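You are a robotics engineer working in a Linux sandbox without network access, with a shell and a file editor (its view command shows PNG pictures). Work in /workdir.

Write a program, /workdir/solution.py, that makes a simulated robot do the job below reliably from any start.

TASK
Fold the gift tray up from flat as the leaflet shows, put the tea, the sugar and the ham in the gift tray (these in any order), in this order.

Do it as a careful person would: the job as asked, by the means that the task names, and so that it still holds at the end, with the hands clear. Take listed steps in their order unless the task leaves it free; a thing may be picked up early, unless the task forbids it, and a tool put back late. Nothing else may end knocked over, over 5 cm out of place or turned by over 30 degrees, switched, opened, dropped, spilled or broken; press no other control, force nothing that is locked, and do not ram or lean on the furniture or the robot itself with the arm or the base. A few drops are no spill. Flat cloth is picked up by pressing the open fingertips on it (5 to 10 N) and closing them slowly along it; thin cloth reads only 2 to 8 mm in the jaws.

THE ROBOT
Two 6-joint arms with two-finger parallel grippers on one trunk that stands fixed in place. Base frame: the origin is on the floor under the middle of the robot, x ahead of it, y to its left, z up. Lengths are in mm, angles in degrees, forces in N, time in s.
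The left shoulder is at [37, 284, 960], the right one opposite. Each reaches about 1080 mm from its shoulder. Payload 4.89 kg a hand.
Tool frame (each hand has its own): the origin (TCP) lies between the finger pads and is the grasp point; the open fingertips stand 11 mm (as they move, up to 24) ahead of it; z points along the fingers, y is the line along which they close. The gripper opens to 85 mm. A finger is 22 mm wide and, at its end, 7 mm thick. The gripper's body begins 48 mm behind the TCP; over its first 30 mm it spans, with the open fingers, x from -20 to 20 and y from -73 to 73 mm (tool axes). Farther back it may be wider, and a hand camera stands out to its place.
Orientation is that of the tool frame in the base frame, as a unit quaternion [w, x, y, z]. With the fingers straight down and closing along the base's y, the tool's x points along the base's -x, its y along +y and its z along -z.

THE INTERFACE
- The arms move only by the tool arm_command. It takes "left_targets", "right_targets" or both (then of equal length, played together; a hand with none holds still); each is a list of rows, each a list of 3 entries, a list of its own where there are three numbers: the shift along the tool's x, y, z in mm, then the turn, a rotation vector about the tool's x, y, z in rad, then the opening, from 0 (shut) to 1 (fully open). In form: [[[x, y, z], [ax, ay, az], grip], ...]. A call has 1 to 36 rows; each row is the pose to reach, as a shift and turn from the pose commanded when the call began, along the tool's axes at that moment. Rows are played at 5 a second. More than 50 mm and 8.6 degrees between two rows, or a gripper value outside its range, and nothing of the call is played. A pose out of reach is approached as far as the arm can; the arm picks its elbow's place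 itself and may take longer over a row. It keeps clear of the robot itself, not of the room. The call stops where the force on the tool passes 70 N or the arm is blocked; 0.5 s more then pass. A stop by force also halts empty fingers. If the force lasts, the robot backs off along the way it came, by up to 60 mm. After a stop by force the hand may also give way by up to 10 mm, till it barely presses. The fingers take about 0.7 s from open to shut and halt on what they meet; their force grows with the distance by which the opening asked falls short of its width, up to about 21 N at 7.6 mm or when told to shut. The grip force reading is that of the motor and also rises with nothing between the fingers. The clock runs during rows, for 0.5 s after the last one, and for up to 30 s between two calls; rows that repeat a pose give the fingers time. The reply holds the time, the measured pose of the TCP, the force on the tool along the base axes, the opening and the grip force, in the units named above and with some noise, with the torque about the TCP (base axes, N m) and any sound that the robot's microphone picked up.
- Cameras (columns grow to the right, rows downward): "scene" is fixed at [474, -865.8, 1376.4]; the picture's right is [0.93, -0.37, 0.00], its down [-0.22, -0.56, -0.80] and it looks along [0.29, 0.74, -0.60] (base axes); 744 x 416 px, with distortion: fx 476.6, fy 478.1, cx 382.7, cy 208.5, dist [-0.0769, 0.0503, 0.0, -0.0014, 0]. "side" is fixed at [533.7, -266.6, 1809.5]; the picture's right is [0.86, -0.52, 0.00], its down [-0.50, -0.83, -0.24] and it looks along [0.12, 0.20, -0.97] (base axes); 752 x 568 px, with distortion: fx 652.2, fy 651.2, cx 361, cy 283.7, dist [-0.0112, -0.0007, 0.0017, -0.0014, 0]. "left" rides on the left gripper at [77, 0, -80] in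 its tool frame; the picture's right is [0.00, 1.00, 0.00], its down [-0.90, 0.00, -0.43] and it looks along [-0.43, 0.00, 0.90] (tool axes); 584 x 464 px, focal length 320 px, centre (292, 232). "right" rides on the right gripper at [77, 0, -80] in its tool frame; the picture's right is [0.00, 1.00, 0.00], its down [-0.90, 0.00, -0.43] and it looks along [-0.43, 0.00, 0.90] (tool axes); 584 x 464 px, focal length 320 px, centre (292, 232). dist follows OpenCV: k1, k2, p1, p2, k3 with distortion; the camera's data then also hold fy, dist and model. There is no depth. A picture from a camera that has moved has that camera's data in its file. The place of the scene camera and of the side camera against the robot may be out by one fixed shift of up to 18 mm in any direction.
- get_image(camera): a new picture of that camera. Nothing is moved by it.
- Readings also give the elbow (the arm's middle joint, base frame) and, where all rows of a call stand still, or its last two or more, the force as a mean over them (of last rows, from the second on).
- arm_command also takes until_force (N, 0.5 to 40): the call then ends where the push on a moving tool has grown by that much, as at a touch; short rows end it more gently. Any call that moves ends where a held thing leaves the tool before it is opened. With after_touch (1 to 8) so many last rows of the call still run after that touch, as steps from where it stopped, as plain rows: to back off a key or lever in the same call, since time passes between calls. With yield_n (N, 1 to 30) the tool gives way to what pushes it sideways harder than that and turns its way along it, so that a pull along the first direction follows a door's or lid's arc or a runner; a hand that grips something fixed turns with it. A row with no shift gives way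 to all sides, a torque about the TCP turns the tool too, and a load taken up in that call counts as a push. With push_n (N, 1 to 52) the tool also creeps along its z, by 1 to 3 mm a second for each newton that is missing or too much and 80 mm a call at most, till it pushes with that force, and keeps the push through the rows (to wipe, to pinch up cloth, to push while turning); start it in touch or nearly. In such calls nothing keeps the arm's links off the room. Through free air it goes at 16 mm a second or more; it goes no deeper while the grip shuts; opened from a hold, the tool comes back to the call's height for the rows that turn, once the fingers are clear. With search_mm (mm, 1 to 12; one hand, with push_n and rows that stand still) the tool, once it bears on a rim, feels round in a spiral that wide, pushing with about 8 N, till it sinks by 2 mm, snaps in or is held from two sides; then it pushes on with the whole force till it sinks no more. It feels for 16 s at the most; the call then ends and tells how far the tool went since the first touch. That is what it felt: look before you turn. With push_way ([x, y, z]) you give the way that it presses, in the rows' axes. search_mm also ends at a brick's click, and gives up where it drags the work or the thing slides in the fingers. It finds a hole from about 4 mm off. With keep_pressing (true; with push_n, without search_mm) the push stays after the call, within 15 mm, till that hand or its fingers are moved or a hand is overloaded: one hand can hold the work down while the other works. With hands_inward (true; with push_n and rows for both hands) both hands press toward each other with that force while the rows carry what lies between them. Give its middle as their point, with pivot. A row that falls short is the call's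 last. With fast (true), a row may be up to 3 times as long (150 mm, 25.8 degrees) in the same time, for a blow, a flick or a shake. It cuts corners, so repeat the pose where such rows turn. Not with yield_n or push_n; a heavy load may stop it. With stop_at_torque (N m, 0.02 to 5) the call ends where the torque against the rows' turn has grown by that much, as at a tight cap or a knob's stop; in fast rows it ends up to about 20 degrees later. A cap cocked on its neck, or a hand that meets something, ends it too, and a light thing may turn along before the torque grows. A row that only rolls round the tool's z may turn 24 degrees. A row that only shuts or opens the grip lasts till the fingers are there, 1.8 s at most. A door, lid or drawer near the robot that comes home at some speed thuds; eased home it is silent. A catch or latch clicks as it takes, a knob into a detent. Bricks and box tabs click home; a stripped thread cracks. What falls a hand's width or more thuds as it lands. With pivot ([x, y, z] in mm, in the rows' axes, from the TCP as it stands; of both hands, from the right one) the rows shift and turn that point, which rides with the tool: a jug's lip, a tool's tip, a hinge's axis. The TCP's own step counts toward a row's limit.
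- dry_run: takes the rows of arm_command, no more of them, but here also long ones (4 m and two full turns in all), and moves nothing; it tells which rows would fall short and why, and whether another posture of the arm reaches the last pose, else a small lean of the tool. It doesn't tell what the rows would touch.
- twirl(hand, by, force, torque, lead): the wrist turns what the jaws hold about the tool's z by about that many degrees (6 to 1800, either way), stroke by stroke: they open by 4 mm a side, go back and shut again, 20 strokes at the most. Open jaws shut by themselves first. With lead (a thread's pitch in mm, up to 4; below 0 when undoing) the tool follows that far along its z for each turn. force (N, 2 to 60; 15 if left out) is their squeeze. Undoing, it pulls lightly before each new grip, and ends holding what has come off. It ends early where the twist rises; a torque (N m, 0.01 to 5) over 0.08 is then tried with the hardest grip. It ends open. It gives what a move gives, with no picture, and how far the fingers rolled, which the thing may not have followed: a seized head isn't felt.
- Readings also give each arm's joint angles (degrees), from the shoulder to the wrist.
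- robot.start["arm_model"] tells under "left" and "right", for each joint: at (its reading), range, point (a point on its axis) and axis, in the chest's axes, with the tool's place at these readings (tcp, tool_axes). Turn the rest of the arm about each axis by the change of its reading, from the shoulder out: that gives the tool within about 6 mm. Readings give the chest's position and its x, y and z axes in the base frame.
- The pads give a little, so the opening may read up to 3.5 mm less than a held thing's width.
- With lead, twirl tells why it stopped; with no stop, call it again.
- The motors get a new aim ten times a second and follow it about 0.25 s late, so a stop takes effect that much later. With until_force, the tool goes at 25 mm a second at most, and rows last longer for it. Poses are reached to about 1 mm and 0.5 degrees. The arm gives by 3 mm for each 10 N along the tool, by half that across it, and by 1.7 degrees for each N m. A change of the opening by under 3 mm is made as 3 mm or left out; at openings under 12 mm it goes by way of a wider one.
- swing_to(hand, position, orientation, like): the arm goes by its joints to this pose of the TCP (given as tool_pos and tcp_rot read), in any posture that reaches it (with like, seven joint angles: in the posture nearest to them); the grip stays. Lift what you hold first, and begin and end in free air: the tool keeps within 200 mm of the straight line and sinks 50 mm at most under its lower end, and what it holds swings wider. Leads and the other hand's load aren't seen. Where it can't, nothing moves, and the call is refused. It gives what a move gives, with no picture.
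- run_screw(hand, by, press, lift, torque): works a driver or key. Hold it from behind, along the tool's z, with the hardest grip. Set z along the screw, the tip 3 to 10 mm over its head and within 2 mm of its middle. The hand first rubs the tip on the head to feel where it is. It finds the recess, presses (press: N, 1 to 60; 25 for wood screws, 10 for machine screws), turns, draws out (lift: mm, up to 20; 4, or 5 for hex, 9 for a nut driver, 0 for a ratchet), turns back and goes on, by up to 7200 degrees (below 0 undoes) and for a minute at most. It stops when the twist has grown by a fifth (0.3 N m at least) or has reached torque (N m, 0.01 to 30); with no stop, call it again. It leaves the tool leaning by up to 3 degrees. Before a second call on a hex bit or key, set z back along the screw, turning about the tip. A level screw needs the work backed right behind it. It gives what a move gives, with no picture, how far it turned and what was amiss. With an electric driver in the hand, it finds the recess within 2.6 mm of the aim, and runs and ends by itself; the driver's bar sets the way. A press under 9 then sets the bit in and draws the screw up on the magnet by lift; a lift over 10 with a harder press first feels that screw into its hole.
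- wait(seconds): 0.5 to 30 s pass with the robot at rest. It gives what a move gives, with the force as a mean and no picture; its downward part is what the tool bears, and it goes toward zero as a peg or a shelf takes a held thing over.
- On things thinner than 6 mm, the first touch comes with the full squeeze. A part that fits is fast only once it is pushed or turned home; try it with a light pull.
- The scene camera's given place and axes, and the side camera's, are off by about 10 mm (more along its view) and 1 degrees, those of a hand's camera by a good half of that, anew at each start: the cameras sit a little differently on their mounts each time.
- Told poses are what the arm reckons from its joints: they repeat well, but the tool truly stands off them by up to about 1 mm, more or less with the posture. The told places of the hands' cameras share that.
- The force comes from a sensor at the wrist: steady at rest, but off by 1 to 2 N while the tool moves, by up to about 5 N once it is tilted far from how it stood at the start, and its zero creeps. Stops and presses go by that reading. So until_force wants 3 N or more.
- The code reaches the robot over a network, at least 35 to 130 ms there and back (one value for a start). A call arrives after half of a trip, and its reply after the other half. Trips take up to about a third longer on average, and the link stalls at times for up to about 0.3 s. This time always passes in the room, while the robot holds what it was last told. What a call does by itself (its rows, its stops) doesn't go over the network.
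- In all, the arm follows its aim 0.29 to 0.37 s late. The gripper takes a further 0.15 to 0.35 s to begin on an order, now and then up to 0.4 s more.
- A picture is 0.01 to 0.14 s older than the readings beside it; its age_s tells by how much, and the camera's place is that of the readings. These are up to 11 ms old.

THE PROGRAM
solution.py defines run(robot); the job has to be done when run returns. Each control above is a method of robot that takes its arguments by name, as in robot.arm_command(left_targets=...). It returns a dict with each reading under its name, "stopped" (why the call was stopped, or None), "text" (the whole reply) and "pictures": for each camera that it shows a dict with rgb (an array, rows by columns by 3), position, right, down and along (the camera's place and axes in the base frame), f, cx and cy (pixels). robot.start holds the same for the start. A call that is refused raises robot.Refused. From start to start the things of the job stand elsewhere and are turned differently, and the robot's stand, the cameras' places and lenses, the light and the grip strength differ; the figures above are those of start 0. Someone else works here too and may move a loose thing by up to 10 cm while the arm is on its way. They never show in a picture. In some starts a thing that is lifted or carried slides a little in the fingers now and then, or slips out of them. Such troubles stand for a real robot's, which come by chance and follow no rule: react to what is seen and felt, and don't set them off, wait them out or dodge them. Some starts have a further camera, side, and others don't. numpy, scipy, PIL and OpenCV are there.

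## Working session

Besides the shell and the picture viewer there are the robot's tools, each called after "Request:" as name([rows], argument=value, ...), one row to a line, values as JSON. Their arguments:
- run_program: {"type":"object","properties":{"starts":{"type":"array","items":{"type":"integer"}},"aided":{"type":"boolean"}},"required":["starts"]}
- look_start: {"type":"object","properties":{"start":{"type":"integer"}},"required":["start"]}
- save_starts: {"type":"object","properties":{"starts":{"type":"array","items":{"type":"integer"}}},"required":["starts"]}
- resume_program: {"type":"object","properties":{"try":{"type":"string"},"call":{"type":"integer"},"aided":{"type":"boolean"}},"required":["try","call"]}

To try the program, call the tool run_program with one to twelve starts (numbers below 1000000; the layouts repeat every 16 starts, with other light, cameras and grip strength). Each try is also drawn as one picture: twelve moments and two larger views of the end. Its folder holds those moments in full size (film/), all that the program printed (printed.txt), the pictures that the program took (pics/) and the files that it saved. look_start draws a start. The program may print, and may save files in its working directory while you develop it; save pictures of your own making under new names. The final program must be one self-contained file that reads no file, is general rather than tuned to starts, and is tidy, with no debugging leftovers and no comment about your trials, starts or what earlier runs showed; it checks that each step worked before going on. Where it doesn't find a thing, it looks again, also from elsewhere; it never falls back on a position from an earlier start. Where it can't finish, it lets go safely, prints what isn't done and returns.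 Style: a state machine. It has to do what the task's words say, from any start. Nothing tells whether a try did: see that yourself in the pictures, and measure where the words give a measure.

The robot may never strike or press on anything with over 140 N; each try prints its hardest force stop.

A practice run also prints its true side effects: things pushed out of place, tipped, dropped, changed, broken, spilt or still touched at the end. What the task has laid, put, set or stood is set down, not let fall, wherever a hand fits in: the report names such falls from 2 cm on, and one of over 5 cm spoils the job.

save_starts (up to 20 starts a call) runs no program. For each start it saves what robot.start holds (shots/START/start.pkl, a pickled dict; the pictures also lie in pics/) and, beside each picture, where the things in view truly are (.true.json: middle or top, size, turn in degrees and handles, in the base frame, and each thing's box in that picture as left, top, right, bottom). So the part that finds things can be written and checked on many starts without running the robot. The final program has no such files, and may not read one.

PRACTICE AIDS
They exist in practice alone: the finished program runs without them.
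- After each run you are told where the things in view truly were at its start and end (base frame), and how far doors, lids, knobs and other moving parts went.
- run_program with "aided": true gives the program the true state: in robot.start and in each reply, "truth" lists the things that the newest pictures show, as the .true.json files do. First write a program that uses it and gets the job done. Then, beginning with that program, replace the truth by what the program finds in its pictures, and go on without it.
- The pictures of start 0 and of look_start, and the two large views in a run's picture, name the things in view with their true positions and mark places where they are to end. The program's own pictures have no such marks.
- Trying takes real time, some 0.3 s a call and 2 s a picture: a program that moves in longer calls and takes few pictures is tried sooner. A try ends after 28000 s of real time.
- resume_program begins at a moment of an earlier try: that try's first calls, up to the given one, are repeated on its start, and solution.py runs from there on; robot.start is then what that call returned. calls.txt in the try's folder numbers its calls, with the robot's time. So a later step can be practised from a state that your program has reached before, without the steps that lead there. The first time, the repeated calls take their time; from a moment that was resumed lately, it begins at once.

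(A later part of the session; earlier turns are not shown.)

Request:
run_program(starts=[7], aided=true)

```text
start 7: the program ran to its end; ended at 314 s after 60 calls; force stops 0; side effects: none; picture: runs/014_start7/film.png
truly, at the start (base frame, mm): gift tray middle [773.0, 26.0, 741.0], turned -101.0 degrees; tea middle [889.0, 367.0, 750.0], turned 179.0 degrees; gift tray inside top [777.0, 25.0, 743.0], turned -101.0 degrees; sugar middle [723.0, -334.0, 750.0], turned 2.0 degrees; ham middle [810.0, -284.0, 751.0], turned -43.0 degrees; gift tray left front ear middle [707.0, 175.0, 741.0], turned to 0.0 degrees (shut 90.0, open 0.0); gift tray right front ear middle [656.0, -89.0, 741.0], turned to 0.0 degrees (shut 90.0, open 0.0); gift tray front wall middle [680.0, 44.0, 741.0], turned to 0.0 degrees (shut 90.0, open 0.0); gift tray left inner wall middle [810.0, 220.0, 741.0], turned to 0.0 degrees (shut 90.0, open 0.0); gift tray left wall top middle [804.0, 190.0, 741.0], turned to 0.0 degrees (shut 90.0, open 0.0); gift tray left outer wall middle [798.0, 159.0, 741.0], turned to 0.0 degrees (shut 90.0, open 0.0); gift tray right inner wall middle [736.0, -168.0, 741.0], turned to 0.0 degrees (shut 90.0, open 0.0); gift tray right wall top middle [741.0, -138.0, 741.0], turned to 0.0 degrees (shut 90.0, open 0.0); gift tray right outer wall middle [747.0, -108.0, 741.0], turned to 0.0 degrees (shut 90.0, open 0.0); gift tray left back ear middle [889.0, 141.0, 741.0], turned to 0.0 degrees (shut 90.0, open 0.0); gift tray right back ear middle [839.0, -124.0, 741.0], turned to 0.0 degrees (shut 90.0, open 0.0)
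truly, at the end (base frame, mm): gift tray middle [699.0, 1.0, 741.0], turned 89.0 degrees; tea middle [889.0, 367.0, 750.0], turned 179.0 degrees; gift tray inside top [695.0, 1.0, 743.0], turned 89.0 degrees; sugar middle [723.0, -334.0, 750.0], turned 2.0 degrees; ham middle [810.0, -284.0, 751.0], turned -43.0 degrees; gift tray left inner wall middle [697.0, -197.0, 742.0], turned to 0.0 degrees (shut 90.0, open 0.0); gift tray right inner wall middle [701.0, 198.0, 742.0], turned to 0.0 degrees (shut 90.0, open 0.0); gift tray left wall top middle [697.0, -166.0, 742.0], turned to 0.0 degrees (shut 90.0, open 0.0); gift tray right wall top middle [701.0, 168.0, 742.0], turned to 0.0 degrees (shut 90.0, open 0.0); gift tray right back ear middle [616.0, 128.0, 770.0], turned to -44.2 degrees (shut 90.0, open 0.0); gift tray left back ear middle [613.0, -124.0, 770.0], turned to -44.2 degrees (shut 90.0, open 0.0); gift tray left outer wall middle [697.0, -135.0, 742.0], turned to 0.0 degrees (shut 90.0, open 0.0); gift tray right outer wall middle [701.0, 137.0, 742.0], turned to 0.0 degrees (shut 90.0, open 0.0); gift tray left front ear middle [769.0, -135.0, 767.0], turned to -1.2 degrees (shut 90.0, open 0.0); gift tray right front ear middle [772.0, 134.0, 767.0], turned to -1.2 degrees (shut 90.0, open 0.0); gift tray back wall middle [635.0, 1.0, 769.0], turned to 95.9 degrees (shut 90.0, open 0.0)
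truly, parts that move: gift tray left front ear turns from 90 (shut) to 0 (open) degrees: 0 at the start, -3.5 to 0.1 on the way, -1.2 at the end; gift tray right front ear turns from 90 (shut) to 0 (open) degrees: 0 at the start, -3.5 to 0 on the way, -1.2 at the end; gift tray front wall turns from 90 (shut) to 0 (open) degrees: 0 at the start, 0 to 136.2 on the way, 81 at the end; gift tray left inner wall turns from 90 (shut) to 0 (open) degrees: 0 at the start, 0 to 0 on the way, 0 at the end; gift tray left wall top turns from 90 (shut) to 0 (open) degrees: 0 at the start, 0 to 0 on the way, 0 at the end; gift tray left outer wall turns from 90 (shut) to 0 (open) degrees: 0 at the start, 0 to 0.1 on the way, 0 at the end; gift tray right inner wall turns from 90 (shut) to 0 (open) degrees: 0 at the start, 0 to 0 on the way, 0 at the end; gift tray right wall top turns from 90 (shut) to 0 (open) degrees: 0 at the start, 0 to 0 on the way, 0 at the end
]  walls b/f 0 136 | l ears 0 -3 o/t/i 0 0 -0 | r ears 0 -3 o/t/i 0 -0 -0 | 702 -39 741 -94.0  
  after [30] lF[-7.8 -0.5 10.1] rF[ 0.7 -0.8 24.8]  walls b/f 0 136 | l ears 0 -3 o/t/i 0 -0 -0 | r ears 0 -3 o/t/i 0 -0 -0 | 702 -39 741 -94.0  
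  released walls b/f 0 81 | l ears 0 -1 o/t/i 0 -0 -0 | r ears 0 -1 o/t/i 0 -0 -0 | 702 -39 741 -94.0  
wall 146 lF[-7.6  0.1  9.8] rF[ 0.9 -0.9 24.9]  walls b/f 0 136 | l ears 0 -2 o/t/i 0 -0 -0 | r ears 0 -2 o/t/i 0 -0 -0 | 702 -39 741 -94.0  
  after [30, 30] lF[-7.2  0.   9.5] rF[ 1.7 -0.9 24.4]  walls b/f 0 136 | l ears 0 -3 o/t/i 0 -0 -0 | r ears -0 -3 o/t/i 0 -0 -0 | 703 -39 741 -94.0  
  released walls b/f 0 81 | l ears -0 -1 o/t/i 0 -0 -0 | r ears -0 -1 o/t/i 0 -0 -0 | 703 -39 741 -94.0  
30 s later walls b/f 0 81 | l ears -0 -1 o/t/i 0 -0 -0 | r ears -0 -1 o/t/i 0 -0 -0 | 703 -39 741 -94.0  
gripped lF[-0.1 -0.1 -0.4] rF[0.  0.  0.1]  walls b/f 0 90 | l ears 0 -1 o/t/i 0 0 0 | r ears -0 -1 o/t/i 0 -0 -0 | 695 -39 742 -94.0  
2.8
turned lF[-0.4 -0.4 -0.3] rF[-0.2 -0.2  0. ]  walls b/f -0 90 | l ears 0 -1 o/t/i 0 0 0 | r ears -0 -1 o/t/i 0 0 0 | 697 1 742 90.0  
after carry walls b/f -0 81 | l ears 0 -1 o/t/i 0 0 0 | r ears -0 -1 o/t/i 0 0 0 | 697 0 741 90.0  
wall 160 lF[-14.3   0.1  22. ] rF[ 0.7 -0.4 24.5]  walls b/f 143 81 | l ears -17 -1 o/t/i -0 0 0 | r ears -17 -1 o/t/i 0 0 0 | 699 1 741 89.0  
  after [] lF[-14.3   0.1  22. ] rF[ 0.7 -0.4 24.5]  walls b/f 143 81 | l ears -17 -1 o/t/i -0 0 0 | r ears -17 -1 o/t/i 0 0 0 | 699 1 741 89.0  
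  released walls b/f 74 81 | l ears -5 -1 o/t/i 0 0 0 | r ears -5 -1 o/t/i 0 0 0 | 699 1 741 89.0  
wall 175 lF[-23.2   3.7  42.8] rF[ 0.4 -0.7 25.4]  walls b/f 151 81 | l ears -42 -1 o/t/i 0 0 0 | r ears -42 -1 o/t/i 0 0 0 | 700 1 741 89.0  
  after [] lF[-23.2   3.7  42.8] rF[ 0.4 -0.7 25.4]  walls b/f 151 81 | l ears -42 -1 o/t/i 0 0 0 | r ears -42 -1 o/t/i 0 0 0 | 700 1 741 89.0  
  released walls b/f 82 81 | l ears -29 -1 o/t/i 0 0 0 | r ears -29 -1 o/t/i 0 0 0 | 700 1 741 89.0  
wall 175 lF[-19.5   1.4  37. ] rF[ 1.7 -0.3 23.7]  walls b/f 160 81 | l ears -76 -1 o/t/i 0 0 0 | r ears -76 -1 o/t/i 0 0 0 | 700 1 741 89.0  
  after [10] lF[-18.4   1.2  36.8] rF[ 2.6 -0.4 23.7]  walls b/f 161 81 | l ears -78 -1 o/t/i 0 0 0 | r ears -78 -1 o/t/i 0 0 0 | 700 1 741 89.0  
  released walls b/f 96 81 | l ears -44 -1 o/t/i 0 0 0 | r ears -44 -1 o/t/i 0 0 0 | 700 1 741 89.0  
30 s later walls b/f 96 81 | l ears -44 -1 o/t/i 0 0 0 | r ears -44 -1 o/t/i -0 0 0 | 700 1 741 89.0
```

```bash
cd /workdir; d=$(ls -d runs/* | tail -1); sed 's/| l ears.*o.t.i [-0-9 ]*|/|/' $d/printed.txt
```

```text
dragged lF[-0.2 -0.1  0. ] rF[ 3.2  3.6 11.5]  walls b/f 0 0 | 701 -39 741 -93.0  
after drag walls b/f 0 0 | 700 -40 741 -93.0  
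wall 146 lF[-4.9  0.7  9.1] rF[-1.3 -0.7 23.8]  walls b/f 0 135 | 702 -39 741 -94.0  
  after [2] lF[-4.6  0.4  9.2] rF[-1.3 -0.8 23.7]  walls b/f 0 135 | 702 -39 741 -94.0  
  released walls b/f 0 76 | 702 -39 741 -94.0  
wall 146 lF[-9.2  1.4 10.2] rF[-0.5 -0.7 23.5]  walls b/f 0 136 | 702 -39 741 -94.0  
  after [5] lF[-8.7  1.1 10.4] rF[-0.5 -0.8 23.5]  walls b/f 0 136 | 702 -39 741 -94.0  
  released walls b/f 0 80 | 702 -39 741 -94.0  
wall 146 lF[-9.3  1.3 10.5] rF[-0.4 -0.6 23.4]  walls b/f 0 136 | 702 -39 741 -94.0  
  after [10] lF[-8.7  1.2 10.6] rF[-0.3 -1.1 25.3]  walls b/f 0 136 | 702 -39 741 -94.0  
  released walls b/f 0 81 | 702 -39 741 -94.0  
wall 146 lF[-8.7 -0.8 10.3] rF[-0.2 -1.1 25.2]  walls b/f 0 136 | 702 -39 741 -94.0  
  after [30] lF[-7.8 -0.5 10.1] rF[ 0.7 -0.8 24.8]  walls b/f 0 136 | 702 -39 741 -94.0  
  released walls b/f 0 81 | 702 -39 741 -94.0  
wall 146 lF[-7.6  0.1  9.8] rF[ 0.9 -0.9 24.9]  walls b/f 0 136 | 702 -39 741 -94.0  
  after [30, 30] lF[-7.2  0.   9.5] rF[ 1.7 -0.9 24.4]  walls b/f 0 136 | 703 -39 741 -94.0  
  released walls b/f 0 81 | 703 -39 741 -94.0  
30 s later walls b/f 0 81 | 703 -39 741 -94.0  
gripped lF[-0.1 -0.1 -0.4] rF[0.  0.  0.1]  walls b/f 0 90 | 695 -39 742 -94.0  
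2.8
turned lF[-0.4 -0.4 -0.3] rF[-0.2 -0.2  0. ]  walls b/f -0 90 | 697 1 742 90.0  
after carry walls b/f -0 81 | 697 0 741 90.0  
wall 160 lF[-14.3   0.1  22. ] rF[ 0.7 -0.4 24.5]  walls b/f 143 81 | 699 1 741 89.0  
  after [] lF[-14.3   0.1  22. ] rF[ 0.7 -0.4 24.5]  walls b/f 143 81 | 699 1 741 89.0  
  released walls b/f 74 81 | 699 1 741 89.0  
wall 175 lF[-23.2   3.7  42.8] rF[ 0.4 -0.7 25.4]  walls b/f 151 81 | 700 1 741 89.0  
  after [] lF[-23.2   3.7  42.8] rF[ 0.4 -0.7 25.4]  walls b/f 151 81 | 700 1 741 89.0  
  released walls b/f 82 81 | 700 1 741 89.0  
wall 175 lF[-19.5   1.4  37. ] rF[ 1.7 -0.3 23.7]  walls b/f 160 81 | 700 1 741 89.0  
  after [10] lF[-18.4   1.2  36.8] rF[ 2.6 -0.4 23.7]  walls b/f 161 81 | 700 1 741 89.0  
  released walls b/f 96 81 | 700 1 741 89.0  
30 s later walls b/f 96 81 | 700 1 741 89.0  
```

```bash
cd /workdir; ls; ls dev runs; cat dev/lib0.py
```

```text
dev
pics
runs
shots
solution.py
start0
tab.py
v
dev:
e1.py
e10.py
e11.py
e12.py
e2.py
e3.py
e4.py
e5.py
e6.py
e7.py
e8.py
e9.py
fold0.py
lib0.py
mont.py
rect.py

runs:
002_start4
003_start4
004_start4
005_start4
006_start4
007_start4
008_start4
009_start4
010_start7
011_start7
012_start7
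013_start7
014_start7
import numpy as np, cv2, json, pickle
from scipy.spatial.transform import Rotation as Rot
np.set_printoptions(precision=1, suppress=True, linewidth=200)
HANDS=('left','right')
Z=np.array([0,0,1.])
def quat_R(q): return Rot.from_quat([q[1],q[2],q[3],q[0]]).as_matrix()
def rot(axis,deg): 
    a=np.asarray(axis,float); return Rot.from_rotvec(a/np.linalg.norm(a)*np.radians(deg)).as_matrix()
def down(xdir):
    x=np.array([xdir[0],xdir[1],0.]); x/=np.linalg.norm(x); z=-Z
    return np.column_stack([x,np.cross(z,x),z])
def lean(R,toward,deg):
    "wrist leans toward that horizontal direction"
    return rot(np.cross(Z,toward),deg)@R if deg else R
class Bot:
    def __init__(s,robot):
        s.r=robot; s.last=robot.start; s.cmd={}; s.grip={}; s.n=0; s.truth={}
        for h in HANDS: s.sync(h); s.grip[h]=min(1,s.last[h+'_width']/85)
        s.note(s.last)
    def note(s,rep):
        for t in rep.get('truth',[]) or []:
            s.truth[t['name']]=t
    def pos(s,h): return np.array(s.last[h+'_tool_pos'],float)
    def R(s,h): return quat_R(s.last[h+'_tcp_rot'])
    def F(s,h): return np.array(s.last[h+'_ft_force'],float)
    def sync(s,h): s.cmd[h]=(s.pos(h),s.R(h))
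    def dense(s,paths,step,turn):
        cur={h:(s.cmd[h][0],s.cmd[h][1],s.grip[h]) for h in paths}
        out={h:[] for h in paths}
        for k in range(max(len(p) for p in paths.values())):
            n=1; tg={}
            for h,p in paths.items():
                w=p[min(k,len(p)-1)]; c=cur[h]
                w=(c[0] if w[0] is None else np.array(w[0],float), c[1] if w[1] is None else w[1], c[2] if len(w)<3 or w[2] is None else w[2])
                rv=Rot.from_matrix(c[1].T@w[1]).as_rotvec(); tg[h]=(w,rv)
                n=max(n,int(np.ceil(np.linalg.norm(w[0]-c[0])/step-1e-6)),int(np.ceil(np.degrees(np.linalg.norm(rv))/turn-1e-6)))
            for h,(w,rv) in tg.items():
                c=cur[h]
                for i in range(1,n+1):
                    out[h].append((c[0]+(w[0]-c[0])*i/n,c[1]@Rot.from_rotvec(rv*i/n).as_matrix(),w[2]))
                cur[h]=w
        return out
    def rows(s,h,poses):
        p0,R0=s.cmd[h]
        return [[(R0.T@(p-p0)).tolist(),Rot.from_matrix(R0.T@R).as_rotvec().tolist(),float(g)] for p,R,g in poses]
    def move(s,left=None,right=None,step=40,turn=8,free=False,**kw):
        paths={h:p for h,p in (('left',left),('right',right)) if p}
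        d=s.dense(paths,step,turn); n=len(next(iter(d.values())))
        i=0
        while i<n:
            a={h+'_targets':s.rows(h,d[h][i:i+36]) for h in d}
            rep=s.r.arm_command(**a,**kw); s.last=rep; s.n+=1; s.note(rep)
            for h in d:
                p,R,g=d[h][i:i+36][-1]; s.cmd[h]=(p,R); s.grip[h]=g
            if rep['stopped'] or 'push_n' in kw or 'yield_n' in kw:
                for h in d: s.sync(h)
            if rep['stopped']:
                if 'held thing left' in rep['stopped']:
                    i+=int(rep['stopped'].split()[3])-1; continue
                'as much as was asked' in rep['stopped'] or print('  stopped:',rep['stopped'][:150]); break
            i+=36
        if free:
            for h in d:
                if np.linalg.norm(s.pos(h)-s.cmd[h][0])>1.5: s.sync(h)
        return rep
    def go(s,h,path,**kw): return s.move(**{h:path},**kw)
    def look(s,cam):
        rep=s.r.get_image(camera=cam); s.n+=1; s.note(rep); return rep['pictures'][cam]
    def show(s,tag=''):
        print(tag,*[f"{h[0]}F{s.F(h)}" for h in HANDS],end=' '); s.angles()
    def angles(s,tag=''):
        g=lambda n:('%.0f'%s.truth['gift tray '+n]['now']) if 'gift tray '+n in s.truth else '?'
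        T=s.truth['gift tray']
        print(tag,'walls b/f',g('back wall'),g('front wall'),*[f"| {e[0]} ears {g(e+' back ear')} {g(e+' front ear')} o/t/i {g(e+' outer wall')} {g(e+' wall top')} {g(e+' inner wall')}" for e in HANDS],'|',*['%.0f'%v for v in T['centre']],T['yaw'],T['tilt'] or '',[l for l in s.last['text'].split('\n') if 'sound' in l or 'click' in l] or '')
def tcp(tip,R,ext=24.0): return np.array(tip,float)-ext*R[:,2]
def frame(b):
    T=b.truth['gift tray']; c=np.array(T['centre']); c[2]=740; a=np.radians(T['yaw'])
    U=np.array([np.cos(a),np.sin(a),0]); V=np.array([-np.sin(a),np.cos(a),0])
    if U[1]<0: U,V=-U,-V
    return c,U,V,(lambda u,v,z: c+u*U+v*V+z*Z)
```

```bash
cd /workdir; cat dev/fold0.py; echo -------; cat dev/e10.py; echo -------; cat dev/e11.py; echo ------; cat dev/e12.py; cat dev/rect.py; cat dev/mont.py
```

```text
EDGE=612
X=np.array([1.,0,0]); Y=np.array([0,1.,0])
SIDE={'left':1,'right':-1}; OTHER={'left':'right','right':'left'}
def yawR(deg): return rot(Z,deg)@down([-1,0,0])
def ext(g): 
    w=g*85; return np.interp(w,[0,20,40,60,75,85],[23.7,23.7,22.2,18.7,14.6,10.8])
def tray(b):
    c,U,V,P=frame(b); return c,U,V,P,np.degrees(np.arctan2(U[1],U[0]))-90
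def park(b,*hs):
    b.move(**{h:[(np.r_[b.pos(h)[:2],max(b.pos(h)[2],890)],None)] for h in hs},step=25,free=True)
    b.move(**{h:[([EDGE+20,SIDE[h]*330,930],yawR(0))] for h in hs})
def drag(b,h,to,turn,turn0=None):
    c,U,V,P,a=tray(b)
    y0=a if turn0 is None else a+turn0
    R=yawR(y0)
    b.go(h,[(P(0,0,150),R,1),(P(0,0,26),R,1)])
    b.go(h,[(P(0,0,8),R,1)],step=2,until_force=4)
    b.go(h,[(None,None)]*3,push_n=12,keep_pressing=True)
    p=b.pos(h); to=np.r_[to,p[2]]
    n=int(abs(turn)//60)+1
    b.go(h,[(p+(to-p)*k/n,yawR(y0+turn*k/n)) for k in range(1,n+1)],step=12,turn=5,push_n=12,keep_pressing=True); b.show('dragged')
    b.go(h,[(b.pos(h)+130*Z,None)],step=25,free=True)
    b.look('side'); b.angles('after drag')
def hold(b,h,u,v,g,ln,N=25):
    c,U,V,P,a=tray(b)
    R=lean(down(V),U*SIDE[h],ln); e=ext(g)
    b.go(h,[(tcp(P(u,v,130),R,e),R,g),(tcp(P(u,v,14),R,e),R,g)])
    b.go(h,[(tcp(P(u,v,-2),R,e),R,g)],step=2,until_force=4)
    b.go(h,[(None,None)]*4,push_n=N,keep_pressing=True,push_way=(R.T@-Z).tolist())
def wall(b,h,dwell=2):
    s=SIDE[h]; c,U,V,P,a=tray(b)
    RW=lean(down(V),V,45)
    def W(v,z,R=RW): return (P(60*s,v,z)-24*R[:,2]+11*R[:,0],R,0)
    def at(th,r=42):
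        t=np.radians(th); return W(66.5+r*np.cos(t)+1.5*np.sin(t),1.5+r*np.sin(t)-1.5*np.cos(t))
    b.go(h,[W(160,100),W(150,25)]); assert not b.go(h,[W(150,-20)],step=5,until_force=8)['stopped']; b.go(h,[W(108,-20)],step=15)
    b.go(h,[at(k) for k in range(0,146,12)]+[(None,None)]*dwell,step=7); b.show('wall')
    b.go(h,[at(k) for k in range(135,44,-15)]+[W(150,40),W(150,110)],step=15); b.angles('released')
def ear(b,h,sv):
    s=SIDE[h]; c,U,V,P,a=tray(b); tw=np.radians(72)
    R=lean(down(V),U*s,5)
    def at(al,r=38,z=22,d=14):
        t=np.radians(al); hv=66.5+(38-1.5)/np.tan(tw)
        return (tcp(P(s*(105+r*np.cos(t)+d*np.sin(t)),sv*(hv-r*np.sin(t)+d*np.cos(t)),z),R),R,0)
    b.go(h,[at(0,z=90,d=30),at(0,d=30)])
    b.go(h,[at(k) for k in range(0,141,14)]+[(None,None)]*2,step=8); b.show('ear')
    b.go(h,[at(k) for k in (110,80,50)]+[at(50,z=90)],step=15); b.angles('released')
def outer(b,h):
    s=SIDE[h]; c,U,V,P,a=tray(b)
    RW=lean(down(U*s),U*s,40)
    def W(u,z,R=RW): return (P(s*u,25,z)-24*R[:,2]+11*R[:,0],R,0)
    def at(th,r=100):
        t=np.radians(th); return W(108+r*np.cos(t)+1.5*np.sin(t),1.5+r*np.sin(t)-1.5*np.cos(t))
    b.go(h,[W(260,100),W(255,25)]); assert not b.go(h,[W(255,-20)],step=5,until_force=8)['stopped']; b.go(h,[W(208,-20)],step=15)
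    for lo,hi in ((0,30),(30,60),(60,80),(80,100)):
        b.go(h,[at(k) for k in range(lo,hi+1,10)]+[(None,None)]*2,step=9); b.show('outer')
    b.look('scene')
    b.go(h,[at(k) for k in range(90,29,-15)]+[W(250,60),W(250,150)],step=15); b.angles('released')

def carry(b,h,sv,to,turn,y0):
    "grip the long wall on side sv, turn by turn"
    c,U,V,P,a=tray(b); R=yawR(a+y0)
    b.go(h,[(P(0,sv*74,150),R,.55),(P(0,sv*74,50),R,.55)])
    b.go(h,[(None,None,0)]*2); b.show('gripped'); print(b.last[h+'_width'])
    c1=P(0,sv*7.5,0); arm=P(0,sv*74,50.5)-c1; to=np.r_[to,c1[2]]
    n=int(abs(turn)//6)+1
    b.go(h,[(c1+(to-c1)*k/n+rot(Z,turn*k/n)@arm,yawR(a+y0+turn*k/n)) for k in range(1,n+1)],step=15); b.show('turned')
    b.go(h,[(None,None,.5)]*2); b.go(h,[(b.pos(h)+100*Z,None)],free=True); b.look('side'); b.angles('after carry')
-------
def run(robot):
    b=Bot(robot); c,U,V,P,a=tray(b)
    park(b,'left','right')
    drag(b,'right',[EDGE+130,-50],-a)
    drag(b,'right',[EDGE+130,50],40)
    c,U,V,P,a=tray(b)
    drag(b,'right',[EDGE+130,0],-a)
    c,U,V,P,a=tray(b)
    drag(b,'right',[EDGE+85,-50],-a)
    hold(b,'right',-35,-20,1,0); wall(b,'left',40); park(b,'left','right')
    c,U,V,P,a=tray(b)
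    carry(b,'right',1,[EDGE+85,0],180-a,-90)
    hold(b,'right',-35,0,1,0); wall(b,'left',2); park(b,'left','right'); b.look('side'); b.look('scene')
    for h in ('left','right'):
        hold(b,OTHER[h],-45*SIDE[h],0,0,15)
        ear(b,h,1); ear(b,h,-1); park(b,'left','right')
    b.look('side'); b.look('scene')
    c,U,V,P,a=tray(b)
    carry(b,'right',-1,[EDGE+85,0],35-a,-90); hold(b,'right',-35,-10,0,15); outer(b,'left'); park(b,'left','right')
    c,U,V,P,a=tray(b)
    carry(b,'left',-1,[EDGE+85,0],-35-a,90); hold(b,'left',35,-10,0,15); outer(b,'right'); park(b,'left','right')
    c,U,V,P,a=tray(b)
    carry(b,'left',-1,[EDGE+130,0],-a,90); park(b,'left','right')
    b.look('side'); b.look('scene')
-------
def roll(b,h):
    s=SIDE[h]; c,U,V,P,a=tray(b); R=down(V); o=OTHER[h]
    def Q(u,z,w):   # inner finger's pad plane at u, tip height z, opening w
        return (P(s*(u+w/2),0,z+ext(w/85)),R,w/85)
    w=70
    b.go(h,[Q(235,150,w),Q(235,55,w)])
    b.go(h,[Q(108+117*np.cos(t)+12,117*np.sin(t)-15,w) for t in np.radians([40,50,60,70,80,90])],step=10); b.show('up')
    for ang in (100,115,130,145,160,175):
        t=np.radians(ang); b.go(h,[Q(100+40*np.cos(t)+5+2*np.sin(t),58+40*np.sin(t)-2*np.cos(t),w)]*2,step=6); b.show(f'over {ang}')
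    b.look('scene'); b.look(h)
    for u,z,w in ((65,55,65),(66,47,55),(70,40,48),(75,33,40),(82,27,30),(89,22,22),(95,18,14),(99,18,0)):
        b.go(h,[Q(u,z,w)]*3,step=4); b.show(f'down {u} {z} w{b.last[h+"_width"]}')
    b.look('scene'); b.look(h)
    b.go(h,[Q(90,18,30)]*3); b.show('opened')
    b.go(h,[Q(90,130,30)],step=20,free=True); b.show('up')
def run(robot):
    b=Bot(robot); b.look('side')
    hold(b,'right',-45,0,0,15); roll(b,'left'); park(b,'left','right'); b.look('side'); b.look('scene'); b.angles()
------
def walltest(b,h,plan):
    s=SIDE[h]; c,U,V,P,a=tray(b)
    RW=lean(down(V),V,45)
    def W(v,z,R=RW): return (P(60*s,v,z)-24*R[:,2]+11*R[:,0],R,0)
    def at(th,r=42):
        t=np.radians(th); return W(66.5+r*np.cos(t)+1.5*np.sin(t),1.5+r*np.sin(t)-1.5*np.cos(t))
    b.go(h,[W(160,100),W(150,25)]); assert not b.go(h,[W(150,-20)],step=5,until_force=8)['stopped']; b.go(h,[W(108,-20)],step=15)
    b.go(h,[at(k) for k in range(0,50,12)],step=7)
    for top,dw in plan:
        b.go(h,[at(k) for k in np.linspace(50,top,9)]+[(None,None)]*2,step=7); b.show(f'wall {top}')
        for t in dw: b.last=b.r.wait(seconds=t); b.note(b.last)
        b.show(f'  after {dw}')
        b.go(h,[at(k) for k in range(135,44,-15)],step=15); b.angles('  released')
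    b.last=b.r.wait(seconds=30); b.note(b.last); b.angles('30 s later')
    b.go(h,[W(150,40),W(150,110)],step=15)
def run(robot):
    b=Bot(robot); c,U,V,P,a=tray(b)
    park(b,'left','right')
    drag(b,'right',[EDGE+85,-50],-a)
    hold(b,'right',-35,-20,1,0); walltest(b,'left',[(146,[2]),(146,[5]),(146,[10]),(146,[30]),(146,[30,30])]); park(b,'left','right')
    c,U,V,P,a=tray(b)
    carry(b,'right',1,[EDGE+85,0],180-a,-90)
    hold(b,'right',-35,0,1,0); walltest(b,'left',[(160,[]),(175,[]),(175,[10])]); park(b,'left','right')
import json,cv2,numpy as np
def load(f):
    c=json.load(open(f.replace('.png','.json'))); c={k:(np.array(v) if isinstance(v,list) else v) for k,v in c.items()}; c['rgb']=cv2.imread(f)[:,:,::-1].copy(); return c
def project(c,P):
    d=np.asarray(P,float)-c['position']; z=d@c['along']; x=d@c['right']/z; y=d@c['down']/z
    if 'dist' in c:
        k1,k2,p1,p2,k3=c['dist']; r2=x*x+y*y; k=1+k1*r2+k2*r2**2+k3*r2**3
        x,y=x*k+2*p1*x*y+p2*(r2+2*x*x), y*k+p1*(r2+2*y*y)+2*p2*x*y
    return np.stack([c['f']*x+c['cx'],c.get('fy',c['f'])*y+c['cy']],-1)
def rect(c,cen,yaw,ur,vr,s):
    u=np.arange(ur[0],ur[1],1/s); v=np.arange(vr[1],vr[0],-1/s); U,V=np.meshgrid(u,v); a=np.radians(yaw)
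    P=np.stack([cen[0]+U*np.cos(a)-V*np.sin(a),cen[1]+U*np.sin(a)+V*np.cos(a),U*0+cen[2]],-1)
    q=project(c,P).astype(np.float32)
    return cv2.remap(c['rgb'],q[...,0],q[...,1],cv2.INTER_CUBIC)
import sys,glob
from PIL import Image,ImageDraw
def mont(files,out='/workdir/v/m.png',n=3,W=584,crop=None):
    ims=[Image.open(f).convert('RGB') for f in files]
    if crop: ims=[i.crop(crop) for i in ims]
    ims=[i.resize((W,int(i.height*W/i.width)),Image.LANCZOS) for i in ims]
    H=max(i.height for i in ims); n=min(n,len(ims))
    M=Image.new('RGB',(W*n,H*((len(ims)+n-1)//n)))
    for k,(i,f) in enumerate(zip(ims,files)):
        ImageDraw.Draw(i).text((4,4),'/'.join(f.split('/')[-3::2]),fill='yellow'); M.paste(i,((k%n)*W,(k//n)*H))
    M.save(out)
if __name__=='__main__':
    mont(sys.argv[3:],n=int(sys.argv[1]),W=int(sys.argv[2]))
```

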